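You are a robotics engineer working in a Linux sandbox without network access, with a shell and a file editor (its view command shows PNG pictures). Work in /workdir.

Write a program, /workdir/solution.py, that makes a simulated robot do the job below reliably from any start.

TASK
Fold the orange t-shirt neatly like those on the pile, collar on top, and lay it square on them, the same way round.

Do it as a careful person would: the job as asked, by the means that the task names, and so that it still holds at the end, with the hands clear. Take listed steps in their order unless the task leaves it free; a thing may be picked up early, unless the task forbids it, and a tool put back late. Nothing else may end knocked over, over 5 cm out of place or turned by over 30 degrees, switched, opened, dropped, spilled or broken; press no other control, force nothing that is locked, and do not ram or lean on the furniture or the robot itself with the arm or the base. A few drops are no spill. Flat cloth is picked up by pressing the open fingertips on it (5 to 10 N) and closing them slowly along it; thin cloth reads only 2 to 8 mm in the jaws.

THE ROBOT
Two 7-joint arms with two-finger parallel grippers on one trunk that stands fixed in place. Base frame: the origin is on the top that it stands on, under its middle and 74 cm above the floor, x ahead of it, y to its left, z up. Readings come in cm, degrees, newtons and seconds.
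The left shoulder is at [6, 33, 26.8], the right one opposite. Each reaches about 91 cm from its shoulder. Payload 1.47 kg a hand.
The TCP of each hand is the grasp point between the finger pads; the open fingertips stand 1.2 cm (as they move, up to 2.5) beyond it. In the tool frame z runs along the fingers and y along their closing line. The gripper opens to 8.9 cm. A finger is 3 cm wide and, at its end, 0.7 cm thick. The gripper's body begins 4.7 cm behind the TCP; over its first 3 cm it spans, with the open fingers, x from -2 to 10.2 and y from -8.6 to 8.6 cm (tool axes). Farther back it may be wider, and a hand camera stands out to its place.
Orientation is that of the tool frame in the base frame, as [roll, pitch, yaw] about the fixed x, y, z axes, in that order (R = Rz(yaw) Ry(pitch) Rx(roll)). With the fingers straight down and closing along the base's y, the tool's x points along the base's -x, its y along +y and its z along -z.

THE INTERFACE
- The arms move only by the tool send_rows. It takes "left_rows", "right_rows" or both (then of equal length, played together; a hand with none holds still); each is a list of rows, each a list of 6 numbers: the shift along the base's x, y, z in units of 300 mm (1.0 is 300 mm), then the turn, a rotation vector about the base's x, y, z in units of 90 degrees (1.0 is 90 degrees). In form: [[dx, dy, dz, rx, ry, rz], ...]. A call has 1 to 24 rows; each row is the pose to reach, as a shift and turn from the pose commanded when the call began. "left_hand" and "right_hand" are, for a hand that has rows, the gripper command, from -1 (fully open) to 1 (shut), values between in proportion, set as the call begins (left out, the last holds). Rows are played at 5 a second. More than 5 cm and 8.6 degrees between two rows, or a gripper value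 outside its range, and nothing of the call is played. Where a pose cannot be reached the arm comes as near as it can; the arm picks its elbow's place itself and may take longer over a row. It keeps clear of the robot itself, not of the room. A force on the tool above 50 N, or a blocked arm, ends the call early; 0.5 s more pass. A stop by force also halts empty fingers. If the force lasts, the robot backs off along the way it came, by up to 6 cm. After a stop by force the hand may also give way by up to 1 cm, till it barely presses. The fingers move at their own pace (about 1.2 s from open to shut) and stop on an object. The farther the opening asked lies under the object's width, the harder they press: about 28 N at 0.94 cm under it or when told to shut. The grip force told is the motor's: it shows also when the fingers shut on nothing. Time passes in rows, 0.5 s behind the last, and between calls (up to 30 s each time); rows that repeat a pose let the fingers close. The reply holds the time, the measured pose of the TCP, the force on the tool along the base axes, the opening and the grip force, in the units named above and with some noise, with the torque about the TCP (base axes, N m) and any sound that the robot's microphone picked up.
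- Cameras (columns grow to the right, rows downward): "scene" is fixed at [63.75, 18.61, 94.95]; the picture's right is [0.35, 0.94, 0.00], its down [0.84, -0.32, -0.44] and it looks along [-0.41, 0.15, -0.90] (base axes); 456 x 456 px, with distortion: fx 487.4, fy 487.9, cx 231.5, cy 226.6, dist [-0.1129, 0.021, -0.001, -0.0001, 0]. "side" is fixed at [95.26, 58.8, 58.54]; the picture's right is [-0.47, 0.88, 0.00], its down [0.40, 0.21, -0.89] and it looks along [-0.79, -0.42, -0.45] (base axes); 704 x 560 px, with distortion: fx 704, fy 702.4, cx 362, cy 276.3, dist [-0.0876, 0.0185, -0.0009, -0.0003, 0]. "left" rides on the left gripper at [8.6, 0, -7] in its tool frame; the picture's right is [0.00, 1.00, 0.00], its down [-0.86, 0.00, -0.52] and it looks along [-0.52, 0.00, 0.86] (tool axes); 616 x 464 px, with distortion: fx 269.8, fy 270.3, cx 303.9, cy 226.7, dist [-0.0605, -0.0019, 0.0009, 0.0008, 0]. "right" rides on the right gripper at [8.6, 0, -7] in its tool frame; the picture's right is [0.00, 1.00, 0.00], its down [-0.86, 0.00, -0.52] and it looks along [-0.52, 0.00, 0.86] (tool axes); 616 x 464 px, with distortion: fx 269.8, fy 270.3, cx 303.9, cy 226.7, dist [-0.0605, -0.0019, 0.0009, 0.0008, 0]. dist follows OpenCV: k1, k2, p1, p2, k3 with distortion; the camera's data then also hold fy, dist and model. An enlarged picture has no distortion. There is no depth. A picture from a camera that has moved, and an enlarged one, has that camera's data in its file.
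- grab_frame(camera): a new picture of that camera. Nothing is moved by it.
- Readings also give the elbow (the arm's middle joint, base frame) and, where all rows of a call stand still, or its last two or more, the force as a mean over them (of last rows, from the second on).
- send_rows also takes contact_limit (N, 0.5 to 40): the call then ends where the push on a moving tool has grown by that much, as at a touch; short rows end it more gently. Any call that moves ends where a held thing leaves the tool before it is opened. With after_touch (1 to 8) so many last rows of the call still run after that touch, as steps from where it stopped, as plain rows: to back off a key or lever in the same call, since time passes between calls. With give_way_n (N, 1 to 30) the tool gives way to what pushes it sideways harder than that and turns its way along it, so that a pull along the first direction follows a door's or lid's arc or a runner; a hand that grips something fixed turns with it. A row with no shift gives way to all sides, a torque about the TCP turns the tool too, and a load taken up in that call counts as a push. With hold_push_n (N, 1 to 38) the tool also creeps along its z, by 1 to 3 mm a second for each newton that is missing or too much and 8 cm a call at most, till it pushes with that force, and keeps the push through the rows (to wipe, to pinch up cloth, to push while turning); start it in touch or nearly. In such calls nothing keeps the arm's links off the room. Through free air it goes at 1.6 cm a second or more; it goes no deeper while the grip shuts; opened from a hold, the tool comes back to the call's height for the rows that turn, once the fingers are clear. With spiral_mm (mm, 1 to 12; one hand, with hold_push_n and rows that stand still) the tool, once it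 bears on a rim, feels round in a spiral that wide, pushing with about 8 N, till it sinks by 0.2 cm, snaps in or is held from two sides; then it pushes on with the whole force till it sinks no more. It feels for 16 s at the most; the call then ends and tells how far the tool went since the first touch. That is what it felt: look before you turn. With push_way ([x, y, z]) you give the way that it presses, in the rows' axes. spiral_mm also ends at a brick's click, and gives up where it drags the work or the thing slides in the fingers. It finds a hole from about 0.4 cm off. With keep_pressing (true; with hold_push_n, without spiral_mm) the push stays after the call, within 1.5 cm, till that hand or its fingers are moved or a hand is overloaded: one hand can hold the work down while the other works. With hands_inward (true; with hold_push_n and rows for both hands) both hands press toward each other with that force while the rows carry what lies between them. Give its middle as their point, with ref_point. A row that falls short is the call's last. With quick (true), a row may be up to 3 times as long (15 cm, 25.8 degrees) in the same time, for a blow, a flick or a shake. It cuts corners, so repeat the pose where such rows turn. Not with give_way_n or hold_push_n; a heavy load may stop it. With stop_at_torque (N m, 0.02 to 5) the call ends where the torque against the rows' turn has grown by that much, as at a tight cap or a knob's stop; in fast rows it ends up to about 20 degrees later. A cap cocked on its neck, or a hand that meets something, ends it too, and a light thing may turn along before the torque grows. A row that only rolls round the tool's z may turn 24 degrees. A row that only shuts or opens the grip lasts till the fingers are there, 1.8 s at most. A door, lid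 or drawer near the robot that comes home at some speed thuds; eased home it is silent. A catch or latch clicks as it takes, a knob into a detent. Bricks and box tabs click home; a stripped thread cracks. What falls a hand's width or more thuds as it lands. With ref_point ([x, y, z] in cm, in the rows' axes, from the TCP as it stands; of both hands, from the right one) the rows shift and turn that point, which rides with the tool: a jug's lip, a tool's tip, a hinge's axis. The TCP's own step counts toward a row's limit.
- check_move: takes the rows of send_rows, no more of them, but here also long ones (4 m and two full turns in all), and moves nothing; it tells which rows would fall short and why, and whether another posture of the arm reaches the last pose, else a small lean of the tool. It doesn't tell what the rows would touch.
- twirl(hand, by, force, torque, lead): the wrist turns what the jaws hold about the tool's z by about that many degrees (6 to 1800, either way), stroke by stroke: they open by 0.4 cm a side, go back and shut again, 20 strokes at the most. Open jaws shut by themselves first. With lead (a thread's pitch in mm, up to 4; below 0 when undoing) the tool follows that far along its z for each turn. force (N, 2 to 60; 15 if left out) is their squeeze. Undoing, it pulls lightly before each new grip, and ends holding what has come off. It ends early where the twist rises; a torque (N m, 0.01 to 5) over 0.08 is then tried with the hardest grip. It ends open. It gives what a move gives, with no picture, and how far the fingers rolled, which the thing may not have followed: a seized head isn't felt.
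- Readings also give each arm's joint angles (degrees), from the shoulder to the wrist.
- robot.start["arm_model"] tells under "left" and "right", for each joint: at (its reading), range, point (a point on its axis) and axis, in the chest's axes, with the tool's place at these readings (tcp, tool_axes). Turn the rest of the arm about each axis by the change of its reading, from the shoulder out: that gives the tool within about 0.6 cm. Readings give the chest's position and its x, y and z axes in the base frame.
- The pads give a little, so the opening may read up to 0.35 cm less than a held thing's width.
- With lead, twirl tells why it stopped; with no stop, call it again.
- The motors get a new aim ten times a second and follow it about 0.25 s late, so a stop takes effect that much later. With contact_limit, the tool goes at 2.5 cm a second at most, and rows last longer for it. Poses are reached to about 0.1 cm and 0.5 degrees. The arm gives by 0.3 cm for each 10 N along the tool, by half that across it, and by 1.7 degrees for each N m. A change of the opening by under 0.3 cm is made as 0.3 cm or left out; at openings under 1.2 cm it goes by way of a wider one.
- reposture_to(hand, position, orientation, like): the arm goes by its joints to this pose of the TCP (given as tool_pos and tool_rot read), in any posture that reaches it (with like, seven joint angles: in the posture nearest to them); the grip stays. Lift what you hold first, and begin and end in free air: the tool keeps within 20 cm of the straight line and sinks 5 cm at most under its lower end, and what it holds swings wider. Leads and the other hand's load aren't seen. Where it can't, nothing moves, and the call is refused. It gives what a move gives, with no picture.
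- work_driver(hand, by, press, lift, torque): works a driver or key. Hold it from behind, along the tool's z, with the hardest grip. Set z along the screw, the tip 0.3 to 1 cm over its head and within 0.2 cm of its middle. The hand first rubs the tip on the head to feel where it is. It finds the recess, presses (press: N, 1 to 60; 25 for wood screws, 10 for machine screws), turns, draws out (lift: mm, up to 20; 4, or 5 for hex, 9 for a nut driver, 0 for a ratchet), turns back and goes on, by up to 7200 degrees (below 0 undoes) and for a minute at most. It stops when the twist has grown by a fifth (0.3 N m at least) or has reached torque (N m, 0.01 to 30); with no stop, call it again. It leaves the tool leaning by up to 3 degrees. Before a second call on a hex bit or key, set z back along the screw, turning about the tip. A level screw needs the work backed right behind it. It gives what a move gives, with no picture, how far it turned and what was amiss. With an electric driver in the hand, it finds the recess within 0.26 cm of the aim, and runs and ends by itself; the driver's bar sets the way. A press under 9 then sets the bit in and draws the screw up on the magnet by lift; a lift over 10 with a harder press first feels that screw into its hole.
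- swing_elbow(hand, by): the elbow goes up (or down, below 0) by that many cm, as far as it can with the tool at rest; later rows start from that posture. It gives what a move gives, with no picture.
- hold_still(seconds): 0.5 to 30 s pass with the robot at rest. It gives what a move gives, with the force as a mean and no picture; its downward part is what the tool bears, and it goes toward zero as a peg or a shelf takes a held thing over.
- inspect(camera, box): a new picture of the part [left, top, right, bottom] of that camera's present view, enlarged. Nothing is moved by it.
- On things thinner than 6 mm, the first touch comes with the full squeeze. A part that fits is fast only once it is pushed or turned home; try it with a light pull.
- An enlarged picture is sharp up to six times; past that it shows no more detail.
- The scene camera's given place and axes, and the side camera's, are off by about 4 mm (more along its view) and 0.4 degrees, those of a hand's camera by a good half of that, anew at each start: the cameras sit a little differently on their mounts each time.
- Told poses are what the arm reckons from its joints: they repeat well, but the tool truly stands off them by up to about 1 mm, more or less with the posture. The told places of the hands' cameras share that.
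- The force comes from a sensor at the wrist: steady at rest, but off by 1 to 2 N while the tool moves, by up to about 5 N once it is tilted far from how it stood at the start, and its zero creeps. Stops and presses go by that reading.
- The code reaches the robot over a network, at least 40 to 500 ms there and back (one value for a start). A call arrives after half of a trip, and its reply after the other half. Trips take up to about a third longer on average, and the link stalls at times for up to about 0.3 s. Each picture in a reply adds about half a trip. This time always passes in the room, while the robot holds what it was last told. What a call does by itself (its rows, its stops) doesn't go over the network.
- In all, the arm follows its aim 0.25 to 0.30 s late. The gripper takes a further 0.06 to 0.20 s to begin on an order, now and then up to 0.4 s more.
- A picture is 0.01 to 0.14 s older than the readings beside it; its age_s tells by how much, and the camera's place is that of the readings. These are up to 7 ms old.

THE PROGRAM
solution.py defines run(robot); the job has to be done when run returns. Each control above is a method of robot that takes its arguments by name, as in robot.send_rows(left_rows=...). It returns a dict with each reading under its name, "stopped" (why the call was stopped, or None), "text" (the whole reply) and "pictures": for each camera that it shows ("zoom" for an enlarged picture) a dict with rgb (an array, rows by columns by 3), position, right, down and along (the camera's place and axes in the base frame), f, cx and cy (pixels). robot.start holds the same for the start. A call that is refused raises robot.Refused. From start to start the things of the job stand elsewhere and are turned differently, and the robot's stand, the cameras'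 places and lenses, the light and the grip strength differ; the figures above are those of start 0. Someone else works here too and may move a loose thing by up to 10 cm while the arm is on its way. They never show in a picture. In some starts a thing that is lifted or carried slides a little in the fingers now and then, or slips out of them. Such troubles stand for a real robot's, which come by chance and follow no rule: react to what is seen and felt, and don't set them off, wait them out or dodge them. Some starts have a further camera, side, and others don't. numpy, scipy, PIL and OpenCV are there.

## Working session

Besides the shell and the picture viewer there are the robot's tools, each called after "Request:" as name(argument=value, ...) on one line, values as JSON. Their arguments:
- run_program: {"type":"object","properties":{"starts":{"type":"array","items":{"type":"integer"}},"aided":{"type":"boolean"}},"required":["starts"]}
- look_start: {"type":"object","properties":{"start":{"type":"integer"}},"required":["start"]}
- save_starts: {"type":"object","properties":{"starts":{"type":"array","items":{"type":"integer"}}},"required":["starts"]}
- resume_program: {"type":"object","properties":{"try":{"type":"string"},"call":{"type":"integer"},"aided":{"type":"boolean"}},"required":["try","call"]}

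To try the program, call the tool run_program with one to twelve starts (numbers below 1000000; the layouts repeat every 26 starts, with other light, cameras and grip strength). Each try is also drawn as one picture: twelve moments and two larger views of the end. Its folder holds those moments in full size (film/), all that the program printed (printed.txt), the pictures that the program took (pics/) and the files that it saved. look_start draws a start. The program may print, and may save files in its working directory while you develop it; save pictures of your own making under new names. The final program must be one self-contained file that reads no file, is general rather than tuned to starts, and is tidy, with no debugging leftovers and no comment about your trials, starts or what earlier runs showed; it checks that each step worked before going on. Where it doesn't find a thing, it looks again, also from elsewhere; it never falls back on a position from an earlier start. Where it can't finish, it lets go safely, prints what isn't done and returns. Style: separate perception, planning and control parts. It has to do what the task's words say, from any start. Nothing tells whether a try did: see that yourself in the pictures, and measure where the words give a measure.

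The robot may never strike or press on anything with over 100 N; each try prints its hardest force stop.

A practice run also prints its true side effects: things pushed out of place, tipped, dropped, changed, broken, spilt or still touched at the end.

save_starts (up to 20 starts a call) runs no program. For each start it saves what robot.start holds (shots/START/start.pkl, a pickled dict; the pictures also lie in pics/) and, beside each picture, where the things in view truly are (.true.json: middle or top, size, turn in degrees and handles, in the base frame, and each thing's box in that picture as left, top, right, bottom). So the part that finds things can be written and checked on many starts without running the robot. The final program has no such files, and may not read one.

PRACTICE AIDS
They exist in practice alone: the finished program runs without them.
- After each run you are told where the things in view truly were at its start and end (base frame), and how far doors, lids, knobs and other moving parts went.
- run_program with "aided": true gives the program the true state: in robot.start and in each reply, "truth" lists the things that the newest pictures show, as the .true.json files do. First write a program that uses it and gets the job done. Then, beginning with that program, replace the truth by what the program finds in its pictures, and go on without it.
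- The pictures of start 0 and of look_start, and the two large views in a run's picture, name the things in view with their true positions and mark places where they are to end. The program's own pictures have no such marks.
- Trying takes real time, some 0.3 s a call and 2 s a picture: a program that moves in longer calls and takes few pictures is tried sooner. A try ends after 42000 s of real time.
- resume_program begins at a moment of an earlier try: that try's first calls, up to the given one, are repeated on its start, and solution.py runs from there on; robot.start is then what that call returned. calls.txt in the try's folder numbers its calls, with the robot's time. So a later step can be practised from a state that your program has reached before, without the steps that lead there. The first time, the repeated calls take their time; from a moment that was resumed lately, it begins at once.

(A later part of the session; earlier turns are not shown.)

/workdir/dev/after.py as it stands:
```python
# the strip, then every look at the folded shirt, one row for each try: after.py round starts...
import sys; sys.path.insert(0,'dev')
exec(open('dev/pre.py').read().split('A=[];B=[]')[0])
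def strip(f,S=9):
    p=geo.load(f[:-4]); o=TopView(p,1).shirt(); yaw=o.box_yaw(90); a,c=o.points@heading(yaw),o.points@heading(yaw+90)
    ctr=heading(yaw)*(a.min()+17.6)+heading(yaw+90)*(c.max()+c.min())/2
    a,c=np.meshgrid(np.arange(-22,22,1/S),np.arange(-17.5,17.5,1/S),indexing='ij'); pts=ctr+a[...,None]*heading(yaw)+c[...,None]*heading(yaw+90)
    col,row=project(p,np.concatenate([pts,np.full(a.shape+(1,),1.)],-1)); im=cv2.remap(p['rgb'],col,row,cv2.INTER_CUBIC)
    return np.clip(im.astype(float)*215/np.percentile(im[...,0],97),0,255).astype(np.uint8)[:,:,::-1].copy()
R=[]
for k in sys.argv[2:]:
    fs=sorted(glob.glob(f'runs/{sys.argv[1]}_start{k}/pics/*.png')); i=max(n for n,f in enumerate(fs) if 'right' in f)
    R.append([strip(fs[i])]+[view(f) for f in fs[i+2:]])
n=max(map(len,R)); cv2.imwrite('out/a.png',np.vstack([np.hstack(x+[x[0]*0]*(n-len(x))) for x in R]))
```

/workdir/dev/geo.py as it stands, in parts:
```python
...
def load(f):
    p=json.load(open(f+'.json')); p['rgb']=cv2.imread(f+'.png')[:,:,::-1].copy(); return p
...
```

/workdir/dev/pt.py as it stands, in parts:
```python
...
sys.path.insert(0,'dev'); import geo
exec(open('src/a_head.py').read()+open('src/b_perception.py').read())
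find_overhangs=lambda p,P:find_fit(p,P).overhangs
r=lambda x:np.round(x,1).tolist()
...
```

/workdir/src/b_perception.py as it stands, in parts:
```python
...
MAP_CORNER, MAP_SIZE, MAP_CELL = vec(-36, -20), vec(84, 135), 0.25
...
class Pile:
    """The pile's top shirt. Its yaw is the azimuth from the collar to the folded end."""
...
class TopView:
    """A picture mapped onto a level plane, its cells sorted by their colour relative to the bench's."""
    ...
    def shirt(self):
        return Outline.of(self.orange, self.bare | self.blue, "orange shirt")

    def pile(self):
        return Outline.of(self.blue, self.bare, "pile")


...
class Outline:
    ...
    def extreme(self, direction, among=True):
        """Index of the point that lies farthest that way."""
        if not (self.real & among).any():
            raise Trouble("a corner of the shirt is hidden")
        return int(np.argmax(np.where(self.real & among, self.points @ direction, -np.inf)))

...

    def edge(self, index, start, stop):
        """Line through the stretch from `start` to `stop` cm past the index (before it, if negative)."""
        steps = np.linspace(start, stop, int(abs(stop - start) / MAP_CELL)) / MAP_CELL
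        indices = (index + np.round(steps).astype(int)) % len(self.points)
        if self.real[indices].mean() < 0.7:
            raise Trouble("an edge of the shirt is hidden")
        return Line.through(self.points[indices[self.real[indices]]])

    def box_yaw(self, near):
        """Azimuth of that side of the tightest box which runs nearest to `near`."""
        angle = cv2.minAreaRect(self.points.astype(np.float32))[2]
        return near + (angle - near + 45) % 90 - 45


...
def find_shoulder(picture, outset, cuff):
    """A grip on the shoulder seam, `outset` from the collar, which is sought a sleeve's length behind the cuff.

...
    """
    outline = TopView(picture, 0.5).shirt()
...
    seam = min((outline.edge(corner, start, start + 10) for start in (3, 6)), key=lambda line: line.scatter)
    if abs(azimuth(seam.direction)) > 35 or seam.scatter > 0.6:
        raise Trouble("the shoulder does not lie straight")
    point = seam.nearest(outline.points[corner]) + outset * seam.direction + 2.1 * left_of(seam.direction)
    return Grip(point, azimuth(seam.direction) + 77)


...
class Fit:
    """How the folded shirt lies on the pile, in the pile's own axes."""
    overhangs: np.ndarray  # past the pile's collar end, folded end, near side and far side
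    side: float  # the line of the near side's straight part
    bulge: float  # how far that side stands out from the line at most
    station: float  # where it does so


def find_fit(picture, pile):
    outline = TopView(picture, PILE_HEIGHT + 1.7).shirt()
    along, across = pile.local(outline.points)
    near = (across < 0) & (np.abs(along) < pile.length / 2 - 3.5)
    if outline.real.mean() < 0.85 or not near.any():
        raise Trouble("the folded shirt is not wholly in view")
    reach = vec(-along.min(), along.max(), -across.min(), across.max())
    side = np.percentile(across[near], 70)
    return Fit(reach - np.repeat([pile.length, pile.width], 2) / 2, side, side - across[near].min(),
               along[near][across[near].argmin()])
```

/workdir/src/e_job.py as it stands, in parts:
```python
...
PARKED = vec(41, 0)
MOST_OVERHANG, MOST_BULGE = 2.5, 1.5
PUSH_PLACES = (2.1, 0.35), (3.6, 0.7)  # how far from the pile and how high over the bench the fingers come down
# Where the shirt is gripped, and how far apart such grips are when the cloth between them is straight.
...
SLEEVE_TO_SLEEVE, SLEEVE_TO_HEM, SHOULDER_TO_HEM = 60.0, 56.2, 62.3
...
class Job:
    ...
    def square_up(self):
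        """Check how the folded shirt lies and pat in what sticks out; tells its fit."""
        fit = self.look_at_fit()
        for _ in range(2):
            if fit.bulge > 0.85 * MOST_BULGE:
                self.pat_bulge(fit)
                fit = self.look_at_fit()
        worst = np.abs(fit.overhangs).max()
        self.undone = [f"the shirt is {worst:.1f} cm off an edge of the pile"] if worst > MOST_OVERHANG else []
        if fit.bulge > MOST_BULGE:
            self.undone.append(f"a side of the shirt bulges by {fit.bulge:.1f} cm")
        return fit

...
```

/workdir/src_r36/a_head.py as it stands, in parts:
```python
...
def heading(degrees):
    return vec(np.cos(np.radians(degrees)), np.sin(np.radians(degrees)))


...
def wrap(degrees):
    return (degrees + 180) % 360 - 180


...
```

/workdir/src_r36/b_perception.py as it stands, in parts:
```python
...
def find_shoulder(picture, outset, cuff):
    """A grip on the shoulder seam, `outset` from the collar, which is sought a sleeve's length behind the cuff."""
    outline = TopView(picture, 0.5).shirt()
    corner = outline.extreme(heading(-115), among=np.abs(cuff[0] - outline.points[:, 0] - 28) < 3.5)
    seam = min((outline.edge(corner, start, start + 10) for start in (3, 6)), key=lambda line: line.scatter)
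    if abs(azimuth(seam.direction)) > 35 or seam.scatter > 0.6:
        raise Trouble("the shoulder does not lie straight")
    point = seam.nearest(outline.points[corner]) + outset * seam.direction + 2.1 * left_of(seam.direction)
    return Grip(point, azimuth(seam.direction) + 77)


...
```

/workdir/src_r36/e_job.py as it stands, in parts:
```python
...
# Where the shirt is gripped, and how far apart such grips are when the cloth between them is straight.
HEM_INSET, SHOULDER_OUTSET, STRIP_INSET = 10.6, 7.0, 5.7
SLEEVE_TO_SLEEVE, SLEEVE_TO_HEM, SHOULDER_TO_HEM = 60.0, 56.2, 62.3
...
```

View /workdir/out/a.png

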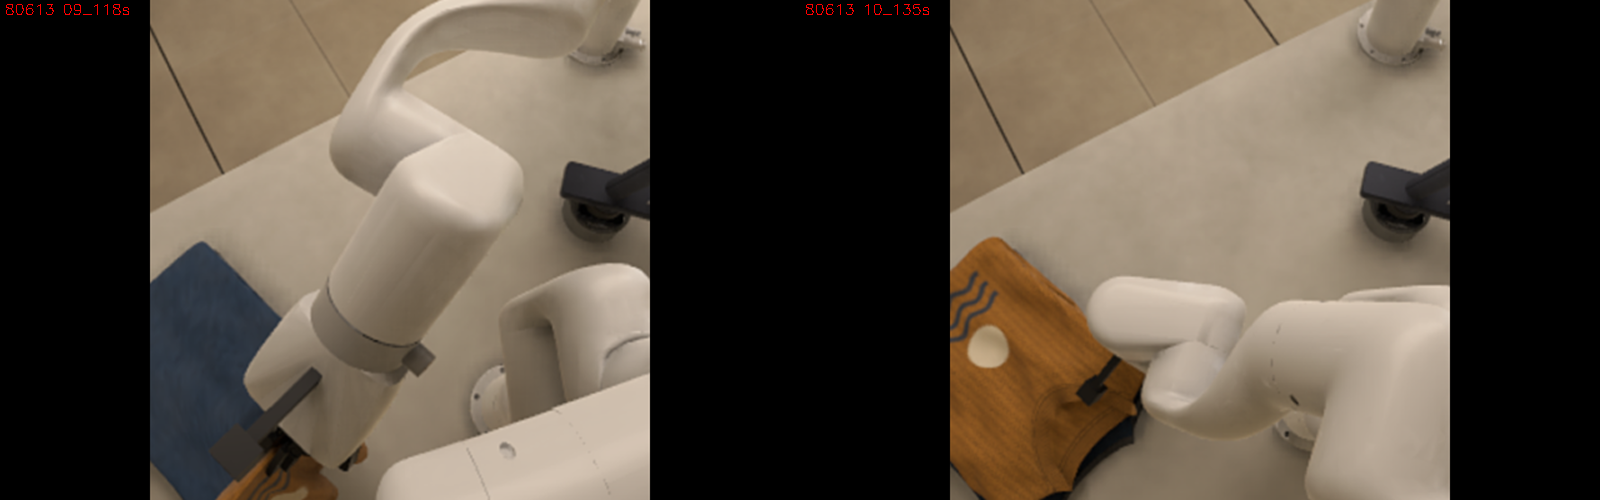

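```bash
cd /workdir && diff -r src src_r36 && python3 - <<'E'
f='src/b_perception.py'; s=open(f).read()
old='''    def edge(self, index, start, stop):'''
new='''    def last_corner(self, index, among):
        """Index of the last sharp corner within 6 cm past the index; without one, that index."""
        steps = np.roll(self.points, -4, 0) - self.points
        headings = np.degrees(np.arctan2(steps[:, 1], steps[:, 0]))
        turns = wrap(headings - np.roll(headings, 4))
        sharp = among & (turns > 32) & (turns >= np.maximum(np.roll(turns, 1), np.roll(turns, -1)))
        ahead = (index + np.arange(int(1 / MAP_CELL), int(6 / MAP_CELL))) % len(self.points)
        return int(np.r_[index, ahead[sharp[ahead]]][-1])

    def edge(self, index, start, stop):'''
assert s.count(old)==1; s=s.replace(old,new)
old='''    """A grip on the shoulder seam, `outset` from the collar, which is sought a sleeve's length behind the cuff."""
    outline = TopView(picture, 0.5).shirt()
    corner = outline.extreme(heading(-115), among=np.abs(cuff[0] - outline.points[:, 0] - 28) < 3.5)
'''
new='''    """A grip on the shoulder seam, `outset` from the collar, which is sought a sleeve's length behind the cuff.

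    The collar's far tip may show behind its near one, so the corner nearest to the sleeve counts.
    """
    outline = TopView(picture, 0.5).shirt()
    about_collar = np.abs(cuff[0] - outline.points[:, 0] - 28) < 3.5
    corner = outline.last_corner(outline.extreme(heading(-115), about_collar), about_collar)
'''
assert s.count(old)==1; s=s.replace(old,new); open(f,'w').write(s)
f='src/e_job.py'; s=open(f).read()
old='HEM_INSET, SHOULDER_OUTSET, STRIP_INSET = 10.6, 7.0, 5.7'; assert old in s
open(f,'w').write(s.replace(old,'HEM_INSET, SHOULDER_OUTSET, STRIP_INSET = 10.6, 7.4, 5.7'))
E
python3 dev/sh.py 036 70202 71512 72809 74120 75424 76700 78005 79307 80613 81916 83221 84525 | tr '\n' ';'; echo; python3 dev/sh.py 033 36409 37450 38497 39543 40560 41621 43704 44740 45773 46805 47856 | tr '\n' ';'; python3 dev/sh.py 036 75424 71512 76700 033:40560 >/dev/null
```

```text
70202 [12.9, 13.6] 79.0 [6.0, 11.0];71512 [14.3, 14.8] 72.6 [7.0, 11.5];72809 [13.5, 14.1] 75.9 [6.5, 12.3];74120 [13.2, 15.0] 75.3 [6.2, 12.8];75424 [16.3, 16.3] 67.1 [4.9, 15.8];76700 [13.0, 15.8] 65.7 [5.8, 15.3];78005 [13.2, 14.5] 74.6 [6.1, 12.6];79307 [14.0, 15.3] 70.4 [6.8, 13.6];80613 [13.5, 14.8] 73.6 [6.4, 12.6];81916 [13.9, 15.1] 77.0 [6.9, 12.8];83221 [13.8, 13.6] 77.0 [6.8, 11.6];84525 [13.6, 14.4] 77.0 [6.6, 11.8];
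36409 [13.5, 14.6] 70.5 [6.2, 12.8];37450 [13.4, 14.8] 75.0 [6.3, 12.2];38497 [13.2, 14.4] 75.1 [6.1, 12.1];39543 [12.7, 15.1] 77.0 [5.7, 13.3];40560 [13.5, 14.2] 73.0 [6.4, 12.3];41621 [12.8, 14.6] 75.0 [5.7, 12.3];43704 [14.0, 14.3] 75.3 [6.9, 12.1];44740 [13.4, 14.6] 73.4 [6.2, 12.3];45773 [13.7, 14.3] 73.2 [6.5, 12.3];46805 [12.9, 15.5] 72.7 [5.8, 13.5];47856 [13.0, 15.3] 73.3 [5.9, 13.6];
```

View /workdir/out/a.png

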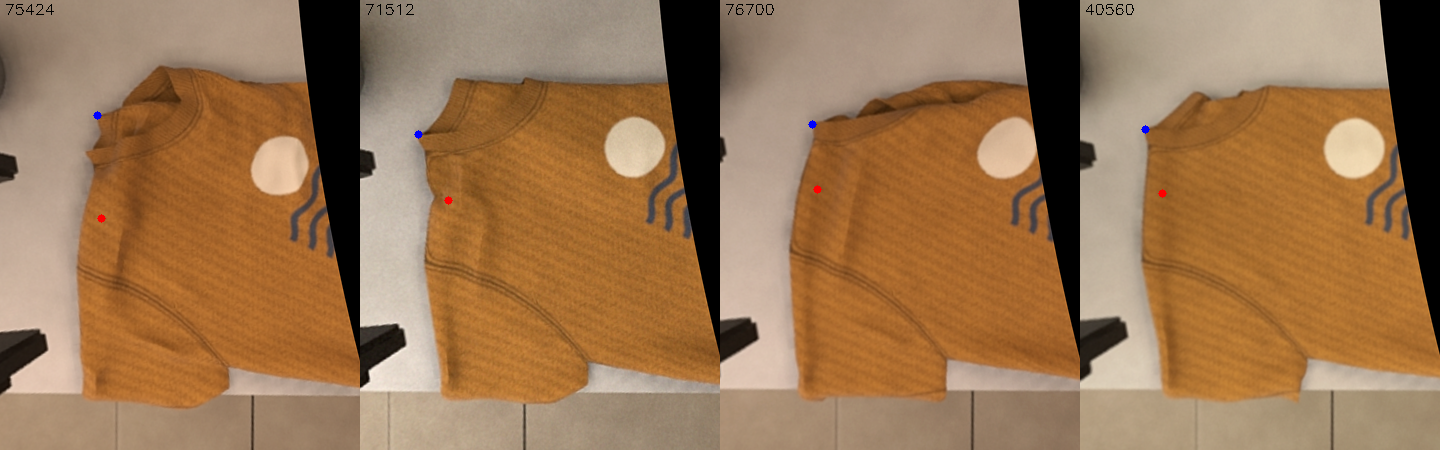

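```bash
cd /workdir && python3 - <<'E'
f='src/b_perception.py'; s=open(f).read()
old='''    station: float  # where it does so
'''
new='''    station: float  # where it does so
    collar: float  # how far the collar lies from the shirt's middle line
'''
assert s.count(old)==1; s=s.replace(old,new)
old='''    return Fit(reach - np.repeat([pile.length, pile.width], 2) / 2, side, side - across[near].min(),
               along[near][across[near].argmin()])'''
new='''    offsets, quarter = across - (across.min() + across.max()) / 2, pile.width / 4
    tips = [offsets[np.where(np.abs(offsets - half) < quarter - 1, along, np.inf).argmin()]
            for half in (-quarter, quarter)]
    return Fit(reach - np.repeat([pile.length, pile.width], 2) / 2, side, side - across[near].min(),
               along[near][across[near].argmin()], abs(np.mean(tips)))'''
assert s.count(old)==1; s=s.replace(old,new); open(f,'w').write(s)
f='src/e_job.py'; s=open(f).read()
old='MOST_OVERHANG, MOST_BULGE = 2.5, 1.5'; assert old in s
s=s.replace(old,'MOST_OVERHANG, MOST_BULGE, MOST_COLLAR_OFFSET = 2.5, 1.5, 2.5')
old='''            self.undone.append(f"a side of the shirt bulges by {fit.bulge:.1f} cm")
'''
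new=old+'''        if fit.collar > MOST_COLLAR_OFFSET:
            self.undone.append(f"the collar is {fit.collar:.1f} cm off the middle")
'''
assert s.count(old)==1; open(f,'w').write(s.replace(old,new))
E
python3 - <<'E'
import sys; sys.path.insert(0,'dev')
from pt import *
for d in sorted(glob.glob('runs/03[36]_*')):
    if '42652' in d: continue
    p=geo.load(sorted(glob.glob(d+'/pics/*_left.png'))[-1][:-4]); o=TopView(p,5.6).shirt(); y=o.box_yaw(0)
    a,c=o.points@heading(y),o.points@heading(y+90); P=Pile(heading(y)*(a.max()-17.6)+heading(y+90)*(c.max()+c.min())/2,y,27.3,35.2)
    print(d[14:],r(find_fit(p,P).collar),end='; ')
E
python3 dev/build.py final && awk 'length>120' solution.py | wc -l && python3 -c "import solution" && rm -rf __pycache__ && cp -r src src_r37 && cp solution.py dev/sol_r37_final.py && diff dev/sol_r36_final.py solution.py | grep -c '^[<>]'; python3 -c "print([26*k+l for k,l in zip(range(3300,3850,50),(13,1,3,4,6,8,10,11,14,15,17))])"
```

```text
36409 0.3; 37450 0.1; 38497 0.1; 39543 0.7; 40560 1.1; 41621 1.2; 43704 0.3; 44740 1.0; 45773 0.9; 46805 0.5; 47856 0.0; 70202 0.3; 71512 0.5; 72809 0.7; 74120 1.5; 75424 3.2; 76700 2.0; 78005 0.6; 79307 0.8; 80613 2.0; 81916 0.7; 83221 0.2; 84525 0.1; 993 lines
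0
29
[85813, 87101, 88403, 89704, 91006, 92308, 93610, 94911, 96214, 97515, 98817]
```

Request:
run_program(starts=[75424,85813,87101,88403,89704,91006,92308,93610,94911,96214,97515,98817])

```text
start 75424: the program ran to its end; ended at 163 s after 68 calls; force stops 0; side effects: none; picture: runs/037_start75424/film.png
truly, at the start (base frame, cm): orange t-shirt middle [38.6, 23.2, 2.8], its own corners (two of the hem, then the upper outer ends) [[48.3, 24.8, 0.1], [38.9, 31.7, 1.8], [53.5, 23.0, 0.1], [27.7, 12.1, 0.1]], the middle of its top edge [31.4, 37.5, 1.3], 18% lying open; folded t-shirt middle [63.3, 46.0, 2.9], turned 41.0 degrees; folded t-shirt middle [63.1, 48.1, 0.9], turned 38.0 degrees
truly, at the end (base frame, cm): orange t-shirt middle [64.6, 44.2, 5.5], its own corners (two of the hem, then the upper outer ends) [[49.4, 47.6, 4.8], [59.7, 57.1, 4.5], [63.1, 53.4, 5.0], [56.5, 51.0, 5.4]], the middle of its top edge [52.4, 57.7, 4.1], 27% lying open; folded t-shirt middle [63.5, 45.5, 2.9], turned 42.0 degrees; folded t-shirt middle [62.3, 46.9, 0.9], turned 41.0 degrees
The shirt lies folded on the pile.

start 85813: the program ran to its end; ended at 142 s after 70 calls; force stops 0; side effects: none; picture: runs/037_start85813/film.png
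truly, at the start (base frame, cm): orange t-shirt middle [32.2, 28.9, 2.8], its own corners (two of the hem, then the upper outer ends) [[41.9, 30.5, 0.1], [32.6, 37.4, 1.8], [47.2, 28.7, 0.1], [21.3, 17.9, 0.1]], the middle of its top edge [25.2, 43.3, 1.3], 18% lying open; folded t-shirt middle [55.8, 53.5, 2.9], turned 59.0 degrees; folded t-shirt middle [54.7, 54.5, 0.9], turned 56.0 degrees
truly, at the end (base frame, cm): orange t-shirt middle [56.5, 51.3, 5.3], its own corners (two of the hem, then the upper outer ends) [[43.6, 54.8, 5.6], [44.7, 63.6, 4.4], [49.6, 55.6, 4.4], [49.2, 59.2, 5.8]], the middle of its top edge [42.4, 62.2, 4.1], 26% lying open; folded t-shirt middle [55.8, 52.9, 2.9], turned 60.0 degrees; folded t-shirt middle [54.6, 53.8, 0.9], turned 59.0 degrees
The shirt lies folded on the pile.

start 87101: the program ran to its end; ended at 123 s after 59 calls; force stops 0; side effects: none; picture: runs/037_start87101/film.png
truly, at the start (base frame, cm): orange t-shirt middle [31.7, 14.7, 2.8], its own corners (two of the hem, then the upper outer ends) [[41.4, 13.6, 0.1], [34.2, 22.8, 1.8], [46.0, 10.6, 0.1], [18.2, 6.9, 0.1]], the middle of its top edge [28.6, 30.4, 1.3], 17% lying open; folded t-shirt middle [61.8, 48.0, 2.9], turned 57.0 degrees; folded t-shirt middle [60.5, 49.0, 0.9], turned 54.0 degrees
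truly, at the end (base frame, cm): orange t-shirt middle [63.4, 47.7, 5.2], its own corners (two of the hem, then the upper outer ends) [[47.5, 48.5, 4.8], [53.8, 59.1, 4.8], [57.5, 54.3, 4.6], [54.0, 53.0, 5.2]], the middle of its top edge [48.2, 57.9, 4.1], 28% lying open; folded t-shirt middle [61.8, 48.0, 2.9], turned 58.0 degrees; folded t-shirt middle [60.5, 48.8, 0.9], turned 57.0 degrees
The shirt lies folded on the pile.

start 88403: the program ran to its end; ended at 161 s after 60 calls; force stops 0; side effects: none; picture: runs/037_start88403/film.png
truly, at the start (base frame, cm): orange t-shirt middle [36.3, 16.6, 2.8], its own corners (two of the hem, then the upper outer ends) [[45.6, 19.6, 0.1], [35.3, 25.0, 1.8], [51.0, 18.7, 0.1], [27.1, 4.0, 0.1]], the middle of its top edge [27.1, 29.7, 1.3], 18% lying open; folded t-shirt middle [60.8, 46.6, 2.9], turned 36.0 degrees; folded t-shirt middle [60.5, 48.4, 0.9], turned 34.0 degrees
truly, at the end (base frame, cm): orange t-shirt middle [62.6, 44.5, 5.3], its own corners (two of the hem, then the upper outer ends) [[48.4, 51.7, 4.7], [58.5, 58.5, 4.8], [60.0, 53.8, 4.8], [56.8, 53.7, 6.2]], the middle of its top edge [51.5, 58.0, 4.1], 26% lying open; folded t-shirt middle [61.4, 45.0, 2.9], turned 38.0 degrees; folded t-shirt middle [61.0, 47.0, 0.9], turned 37.0 degrees
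The shirt lies folded on the pile.

start 89704: the program ran to its end; ended at 141 s after 60 calls; force stops 0; side effects: none; picture: runs/037_start89704/film.png
truly, at the start (base frame, cm): orange t-shirt middle [39.0, 18.2, 2.8], its own corners (two of the hem, then the upper outer ends) [[48.6, 16.3, 0.1], [42.3, 26.0, 1.8], [53.0, 12.8, 0.1], [24.9, 11.6, 0.1]], the middle of its top edge [37.4, 34.1, 1.3], 18% lying open; folded t-shirt middle [59.1, 55.6, 2.9], turned 67.0 degrees; folded t-shirt middle [58.5, 57.1, 0.9], turned 64.0 degrees
truly, at the end (base frame, cm): orange t-shirt middle [60.0, 55.6, 5.4], its own corners (two of the hem, then the upper outer ends) [[45.2, 56.0, 5.3], [50.8, 68.2, 4.4], [54.8, 65.1, 5.2], [51.8, 60.3, 6.0]], the middle of its top edge [43.5, 62.0, 4.1], 27% lying open; folded t-shirt middle [59.5, 55.8, 2.9], turned 65.0 degrees; folded t-shirt middle [58.5, 56.9, 0.9], turned 64.0 degrees
The shirt lies folded on the pile.

start 91006: the program ran to its end; ended at 124 s after 56 calls; force stops 0; side effects: none; picture: runs/037_start91006/film.png
truly, at the start (base frame, cm): orange t-shirt middle [37.6, 19.8, 2.8], its own corners (two of the hem, then the upper outer ends) [[47.4, 19.4, 0.1], [39.6, 28.1, 1.8], [52.2, 16.7, 0.1], [24.7, 11.1, 0.1]], the middle of its top edge [33.5, 35.3, 1.3], 18% lying open; folded t-shirt middle [60.8, 46.3, 2.9], turned 40.0 degrees; folded t-shirt middle [60.7, 48.5, 0.9], turned 38.0 degrees
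truly, at the end (base frame, cm): orange t-shirt middle [62.1, 44.2, 5.3], its own corners (two of the hem, then the upper outer ends) [[48.8, 48.8, 4.6], [56.5, 59.0, 4.6], [56.1, 48.4, 4.4], [58.7, 54.6, 6.1]], the middle of its top edge [49.7, 57.4, 4.1], 27% lying open; folded t-shirt middle [60.9, 45.4, 2.9], turned 43.0 degrees; folded t-shirt middle [60.1, 47.2, 0.9], turned 42.0 degrees
The shirt lies folded on the pile.

start 92308: the program ran to its end; ended at 132 s after 61 calls; force stops 0; side effects: none; picture: runs/037_start92308/film.png
truly, at the start (base frame, cm): orange t-shirt middle [33.8, 19.4, 2.8], its own corners (two of the hem, then the upper outer ends) [[43.3, 16.9, 0.1], [37.6, 27.0, 1.8], [47.4, 13.2, 0.1], [19.4, 13.7, 0.1]], the middle of its top edge [33.1, 35.4, 1.3], 17% lying open; folded t-shirt middle [57.2, 49.7, 2.9], turned 55.0 degrees; folded t-shirt middle [55.8, 50.5, 0.9], turned 52.0 degrees
truly, at the end (base frame, cm): orange t-shirt middle [58.1, 48.6, 5.4], its own corners (two of the hem, then the upper outer ends) [[42.6, 51.6, 4.6], [50.1, 62.3, 4.6], [52.0, 51.3, 4.4], [49.6, 54.7, 4.5]], the middle of its top edge [42.6, 57.7, 4.1], 27% lying open; folded t-shirt middle [57.4, 49.7, 2.9], turned 57.0 degrees; folded t-shirt middle [56.0, 50.5, 0.9], turned 56.0 degrees
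The shirt lies folded on the pile.

start 93610: the program ran to its end; ended at 149 s after 62 calls; force stops 0; side effects: none; picture: runs/037_start93610/film.png
truly, at the start (base frame, cm): orange t-shirt middle [40.8, 18.2, 2.8], its own corners (two of the hem, then the upper outer ends) [[50.2, 15.6, 0.1], [44.6, 25.8, 1.8], [54.2, 11.8, 0.1], [26.2, 12.8, 0.1]], the middle of its top edge [40.3, 34.2, 1.3], 18% lying open; folded t-shirt middle [58.6, 56.9, 2.9], turned 66.0 degrees; folded t-shirt middle [58.0, 58.3, 0.9], turned 63.0 degrees
truly, at the end (base frame, cm): orange t-shirt middle [59.9, 56.0, 5.4], its own corners (two of the hem, then the upper outer ends) [[45.5, 53.4, 5.8], [51.7, 66.3, 5.2], [53.8, 64.0, 4.8], [50.5, 59.4, 5.0]], the middle of its top edge [43.9, 63.2, 4.1], 28% lying open; folded t-shirt middle [59.0, 56.5, 2.9], turned 65.0 degrees; folded t-shirt middle [57.9, 57.2, 0.9], turned 64.0 degrees
The shirt lies folded on the pile.

start 94911: the program ran to its end; ended at 141 s after 61 calls; force stops 0; side effects: none; picture: runs/037_start94911/film.png
truly, at the start (base frame, cm): orange t-shirt middle [36.0, 20.5, 2.8], its own corners (two of the hem, then the upper outer ends) [[45.8, 20.2, 0.1], [37.9, 28.7, 1.8], [50.6, 17.5, 0.1], [23.2, 11.7, 0.1]], the middle of its top edge [31.7, 35.9, 1.3], 18% lying open; folded t-shirt middle [62.8, 46.7, 2.9], turned 59.0 degrees; folded t-shirt middle [61.7, 47.7, 0.9], turned 56.0 degrees
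truly, at the end (base frame, cm): orange t-shirt middle [64.8, 46.8, 5.4], its own corners (two of the hem, then the upper outer ends) [[49.6, 45.2, 4.5], [57.1, 63.2, 4.4], [59.2, 53.5, 4.4], [55.1, 52.0, 6.3]], the middle of its top edge [49.2, 55.7, 4.1], 28% lying open; folded t-shirt middle [63.3, 47.0, 2.9], turned 59.0 degrees; folded t-shirt middle [61.8, 47.7, 0.9], turned 58.0 degrees
The shirt lies folded on the pile.

start 96214: the program ran to its end; ended at 130 s after 59 calls; force stops 0; side effects: none; picture: runs/037_start96214/film.png
truly, at the start (base frame, cm): orange t-shirt middle [30.1, 23.5, 2.8], its own corners (two of the hem, then the upper outer ends) [[39.5, 20.8, 0.1], [34.0, 31.1, 1.8], [43.5, 17.0, 0.1], [15.5, 18.1, 0.1]], the middle of its top edge [29.7, 39.5, 1.3], 18% lying open; folded t-shirt middle [60.2, 54.7, 2.9], turned 46.0 degrees; folded t-shirt middle [59.5, 56.4, 0.9], turned 43.0 degrees
truly, at the end (base frame, cm): orange t-shirt middle [60.5, 53.6, 5.3], its own corners (two of the hem, then the upper outer ends) [[48.1, 59.3, 5.0], [53.8, 67.5, 5.6], [53.3, 58.9, 4.4], [55.1, 62.4, 5.7]], the middle of its top edge [46.5, 64.5, 4.1], 27% lying open; folded t-shirt middle [59.7, 54.3, 2.9], turned 51.0 degrees; folded t-shirt middle [58.2, 55.1, 0.9], turned 49.0 degrees
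The shirt lies folded on the pile.

start 97515: the program ran to its end; ended at 130 s after 62 calls; force stops 0; side effects: none; picture: runs/037_start97515/film.png
truly, at the start (base frame, cm): orange t-shirt middle [38.2, 16.3, 2.8], its own corners (two of the hem, then the upper outer ends) [[47.2, 12.5, 0.1], [43.1, 23.3, 1.8], [50.7, 8.2, 0.1], [23.0, 12.9, 0.1]], the middle of its top edge [39.9, 32.2, 1.3], 18% lying open; folded t-shirt middle [56.7, 47.7, 2.9], turned 43.0 degrees; folded t-shirt middle [56.3, 49.7, 0.9], turned 40.0 degrees
truly, at the end (base frame, cm): orange t-shirt middle [58.1, 46.4, 5.2], its own corners (two of the hem, then the upper outer ends) [[45.7, 51.6, 4.9], [53.2, 60.2, 4.6], [53.7, 54.3, 4.4], [50.5, 55.7, 5.3]], the middle of its top edge [44.5, 59.2, 4.1], 29% lying open; folded t-shirt middle [57.8, 47.2, 2.9], turned 44.0 degrees; folded t-shirt middle [55.9, 48.4, 0.9], turned 44.0 degrees
The shirt lies folded on the pile.

start 98817: the program ran to its end; ended at 135 s after 55 calls; force stops 0; side effects: ts pile was pushed out of place; picture: runs/037_start98817/film.png
truly, at the start (base frame, cm): orange t-shirt middle [36.9, 19.9, 2.8], its own corners (two of the hem, then the upper outer ends) [[46.3, 17.2, 0.1], [40.8, 27.4, 1.8], [50.4, 13.4, 0.1], [22.3, 14.5, 0.1]], the middle of its top edge [36.6, 35.9, 1.3], 18% lying open; folded t-shirt middle [58.1, 55.9, 2.9], turned 33.0 degrees; folded t-shirt middle [57.7, 57.4, 0.9], turned 30.0 degrees
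truly, at the end (base frame, cm): orange t-shirt middle [49.2, 41.7, 5.6], its own corners (two of the hem, then the upper outer ends) [[34.3, 42.1, 5.1], [39.9, 50.7, 5.1], [43.6, 46.9, 4.8], [43.0, 49.4, 7.7]], the middle of its top edge [32.5, 48.4, 4.1], 25% lying open; folded t-shirt middle [47.4, 42.6, 2.9], turned 66.0 degrees; folded t-shirt middle [46.8, 44.0, 0.9], turned 63.0 degrees
Not done: the shirt is not folded on the pile; a move ended early (stopped in row 3 (left hand): the arm was blocked; the commanded pose is now the measured one); the pile is not back in its place
```

```bash
cd /workdir && python3 dev/fin2.py 037 75424:63.5,45.5,42 85813:55.8,52.9,60 87101:61.8,48.0,58 88403:61.4,45.0,38 89704:59.5,55.8,65 91006:60.9,45.4,43 92308:57.4,49.7,57 93610:59.0,56.5,65 94911:63.3,47.0,59 96214:59.7,54.3,51 97515:57.8,47.2,44; python3 - <<'E'
import numpy as np
D={75424:([52.4,57.7],[63.5,45.5,42]),85813:([42.4,62.2],[55.8,52.9,60]),87101:([48.2,57.9],[61.8,48,58]),88403:([51.5,58],[61.4,45,38]),89704:([43.5,62],[59.5,55.8,65]),91006:([49.7,57.4],[60.9,45.4,43]),92308:([42.6,57.7],[57.4,49.7,57]),93610:([43.9,63.2],[59,56.5,65]),94911:([49.2,55.7],[63.3,47,59]),96214:([46.5,64.5],[59.7,54.3,51]),97515:([44.5,59.2],[57.8,47.2,44]),98817:([32.5,48.4],[47.4,42.6,66])}
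for k,(c,p) in D.items():
    a=np.radians(p[2]); print(k,'collar %.1f'%((np.array(c)-p[:2])@[np.cos(a),np.sin(a)]),end='; ')
E
echo; tail -14 runs/037_start98817/calls.txt; ls runs/037_start98817/film runs/037_start98817/pics | tr '\n' ' '
```

```text
runs/037_start75424 overhangs collar,fold,near,far [0.5, 0.7, 1.1, 0.2]
runs/037_start85813 overhangs collar,fold,near,far [-0.0, 0.4, 1.5, -1.1]
runs/037_start87101 overhangs collar,fold,near,far [0.9, 0.8, -0.2, 2.4]
runs/037_start88403 overhangs collar,fold,near,far [0.1, 0.5, -0.2, 1.1]
runs/037_start89704 overhangs collar,fold,near,far [0.9, -0.5, 0.8, 0.8]
runs/037_start91006 overhangs collar,fold,near,far [-0.4, 1.1, 0.6, 0.5]
runs/037_start92308 overhangs collar,fold,near,far [0.4, 0.3, 0.6, 0.3]
runs/037_start93610 overhangs collar,fold,near,far [0.3, 0.1, 1.2, 0.9]
runs/037_start94911 overhangs collar,fold,near,far [0.5, 0.7, 0.4, 2.4]
runs/037_start96214 overhangs collar,fold,near,far [0.1, 0.4, 0.1, 0.9]
runs/037_start97515 overhangs collar,fold,near,far [0.5, 0.4, 1.7, 0.8]
75424 collar -0.1; 85813 collar 1.4; 87101 collar 1.2; 88403 collar 0.2; 89704 collar -1.1; 91006 collar -0.0; 92308 collar -1.4; 93610 collar -0.3; 94911 collar 0.2; 96214 collar -0.4; 97515 collar -1.2; 98817 collar -0.8; 
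42 98.5 s send_rows
43 102.3 s send_rows
44 103.4 s send_rows
45 107.5 s send_rows
46 111.5 s send_rows
47 111.8 s grab_frame
48 116.5 s send_rows
49 119.8 s send_rows
50 121.7 s send_rows
51 122.1 s grab_frame
52 128.1 s send_rows
53 131.4 s send_rows
54 133.7 s send_rows
55 134.8 s send_rows
runs/037_start98817/film: 00_0s.png 01_14s.png 02_25s.png 03_36s.png 04_48s.png 05_60s.png 06_66s.png 07_78s.png 08_90s.png 09_103s.png 10_120s.png 11_135s.png  runs/037_start98817/pics: 000_left.json 000_left.png 000_right.json 000_right.png 000_scene.json 000_scene.png 000_side.json 000_side.png 003_left.json 003_left.png 006_left.json 006_left.png 014_left.json 014_left.png 016_left.json 016_left.png 019_left.json 019_left.png 026_right.json 026_right.png 036_left.json 036_left.png 045_right.json 045_right.png 055_right.json 055_right.png 065_left.json 065_left.png 070_left.json 070_left.png 
```

View /workdir/out/a.png

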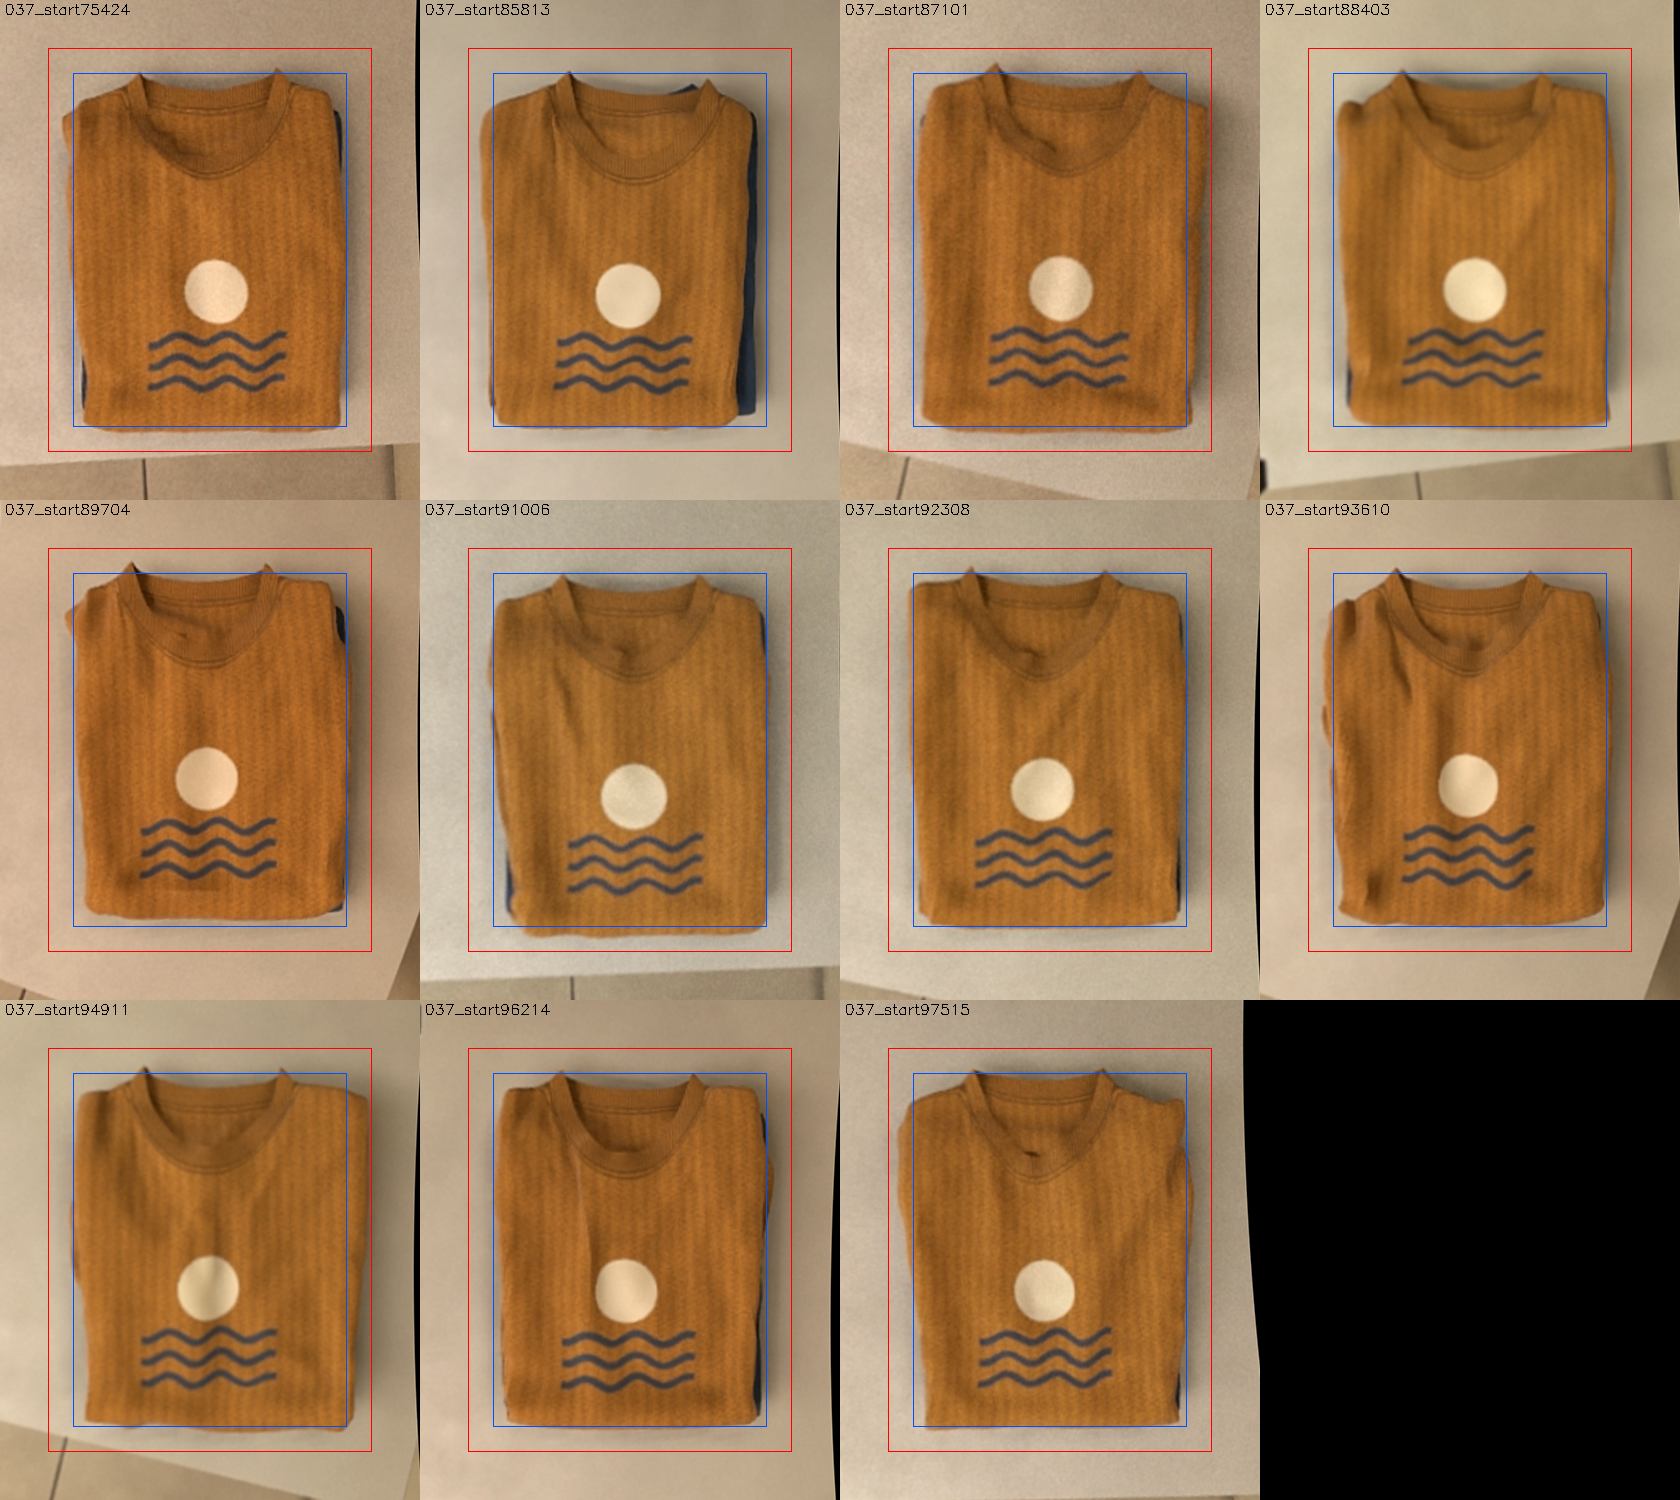

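View /workdir/runs/037_start98817/film.png

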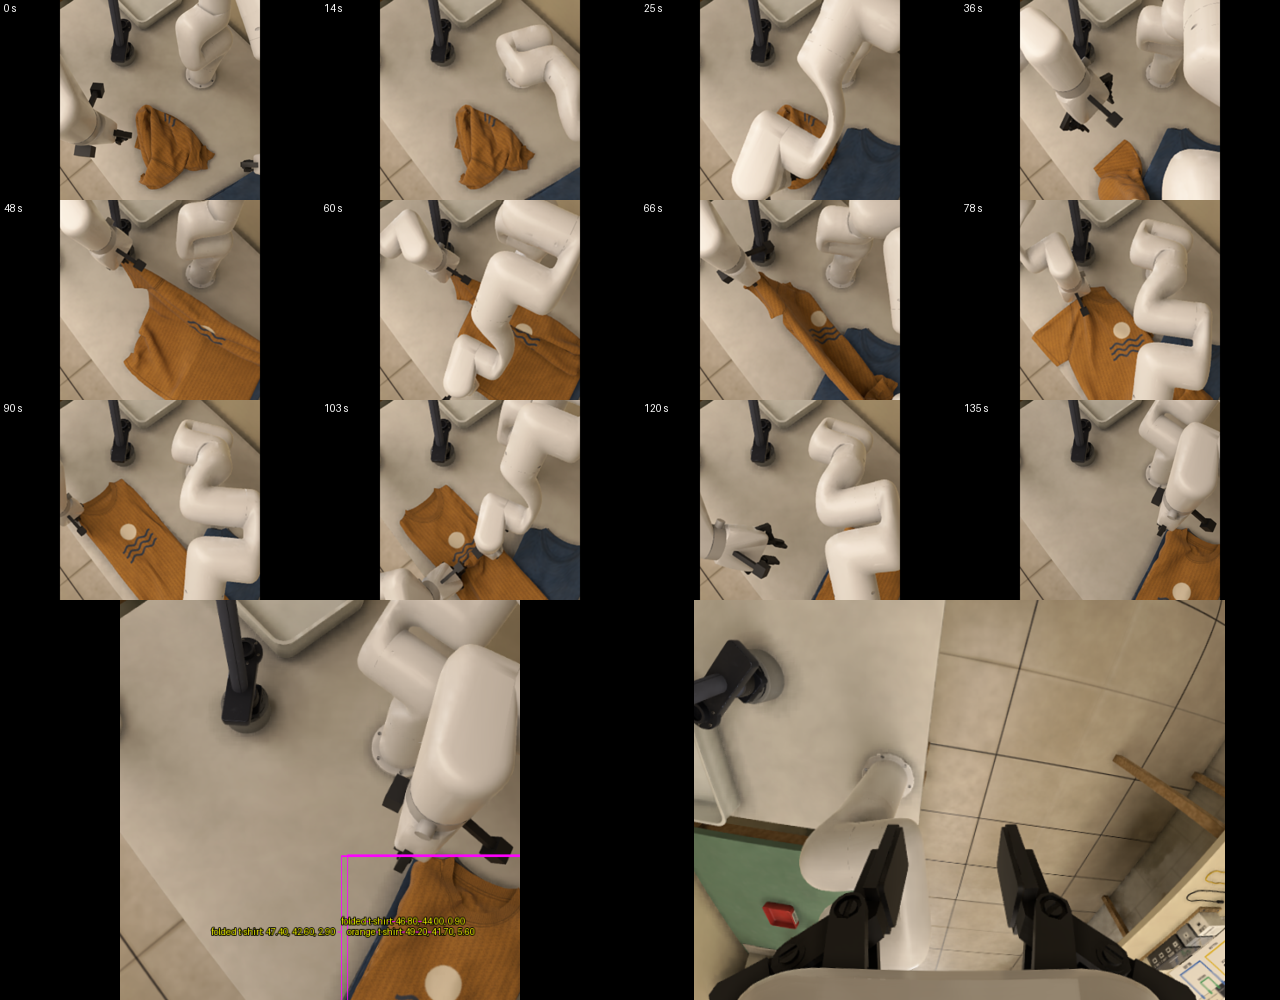

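```bash
cd /workdir && cat dev/res2.py; cat dev/body3.py; cat dev/kin.py | head -50; python3 dev/after.py 037 98817 87101 94911 96214
```

```text
# res2.py START file: solution.py for a resume; the file holds the body, with `job` at hand
import pickle,glob,sys,numpy as np
k=int(sys.argv[1]); s=''.join(open(f).read() for f in sorted(glob.glob('/workdir/src/[a-y]_*.py')))
st=pickle.load(open(f'/workdir/shots/{k%26}/start.pkl','rb'))
start={'chest position':list(st['chest position']),'arm_model':{h:{'point':np.array(st['arm_model'][h]['point']).tolist()} for h in('left','right')}}
s+=f'''
class _Proxy:
    def __init__(s,r): s.r=r; s.start={{**{start!r},**dict(r.start)}}; s.Refused=r.Refused
    def send_rows(s,**a):
        x=s.r.send_rows(**a); print(x['time_s'],x['left_tool_pos'],x['left_contact_force'],x['stopped']); return x
    def grab_frame(s,**a): return s.r.grab_frame(**a)
def run(robot):
    job=Job(_Proxy(robot)); hands=job.hands
'''+''.join('    '+l for l in open(sys.argv[2]))
compile(s,'s','exec'); open('/workdir/solution.py','w').write(s)
R=robot
def show(tag):
    L=hands.readings; print(tag,'R',np.round(hands.measured('right'),1).tolist(),'J',L['left_joint angles'],L['right_joint angles'],np.round(BENCH_AXES.T@L['left_elbow'],1).tolist()); print('   TEXT',L['text'][:900].replace('\n',' | '))
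show('start')
grip=find_trailing_sleeve(robot.start['pictures']['right']); arm=job.right; yaw=arm.grip_yaw(grip); pose=arm.touching(grip.point,0.2,yaw,5); print(grip,yaw)
legs=[({'right':shifted(pose,z=7)},12),({'right':shifted(pose,z=1.5)},6),({'right':shifted(pose,z=0.5)},2)]
def attempt(tag):
    st=hands._steps(['right'],hands._rows(['right'],legs)); print(tag,'CHECK',R.check_move(**st)['text'][:600])
    try: hands.move(*legs,openings={'right':5}); show(tag+' ok'); return True
    except Trouble as e: show(tag+' '+str(e)); return False
if attempt('first'): return
hands.look('side'); hands.look('scene')
if attempt('again'): return
try: hands.readings.update(R.swing_elbow(hand='left',by=8)); show('swung')
except R.Refused as e: print('refused',e)
if attempt('after swing'): return
hands.aim['left']=job.left.pose(vec(16.1,66),52,70)
hands.move(({'left':job.left.pose(vec(27,63),52,70)},4)); attempt('after drag')
import numpy as np,pickle
from scipy.spatial.transform import Rotation as Rot
def rod(a,t):
    K=np.array([[0,-a[2],a[1]],[a[2],0,-a[0]],[-a[1],a[0],0]]); return np.eye(3)+np.sin(t)*K+(1-np.cos(t))*K@K
class Arm:
    def __init__(s,start,h):
        m=start['arm_model'][h]; s.c=np.array(start['chest position']); s.at=np.radians(m['at']); s.rng=np.radians(m['range'])
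        s.pt=np.array(m['point'])+s.c; s.ax=np.array(m['axis']); s.ax/=np.linalg.norm(s.ax,axis=1)[:,None]
        s.tcp=np.array(m['tcp'])+s.c; s.R=Rot.from_matrix(np.array(m['tool_axes']).T).as_matrix(); s.side=1 if h=='left' else -1
    def fk(s,q):
        R=np.eye(3); t=np.zeros(3); P=[];A=[]
        for i in range(7):
            p=R@s.pt[i]+t; a=R@s.ax[i]; P.append(p);A.append(a)
            Q=rod(a,q[i]-s.at[i]); R=Q@R; t=Q@(t-p)+p
        return R@s.tcp+t,R@s.R,np.array(P),np.array(A)
    def ik(s,p,R,q,rest=None,n=60):
        q=q.copy()
        for _ in range(n):
            x,Q,P,A=s.fk(q); e=np.r_[p-x,20*Rot.from_matrix(R@Q.T).as_rotvec()]
            J=np.vstack([np.cross(A,x-P).T,20*A.T])
            Ji=J.T@np.linalg.inv(J@J.T+1.0*np.eye(6)); d=Ji@e
            if rest is not None and _<n-8: d+=(np.eye(7)-Ji@J)@(0.2*(rest-q)*np.array([.3,.3,1,.3,.5,.3,.1]))
            d*=min(1,0.35/np.abs(d).max()); q=np.clip(q+d,s.rng[:,0]+.02,s.rng[:,1]-.02)
        x,Q,P,A=s.fk(q)
        return q,np.linalg.norm(p-x),np.degrees(np.linalg.norm(Rot.from_matrix(R@Q.T).as_rotvec())),P
```

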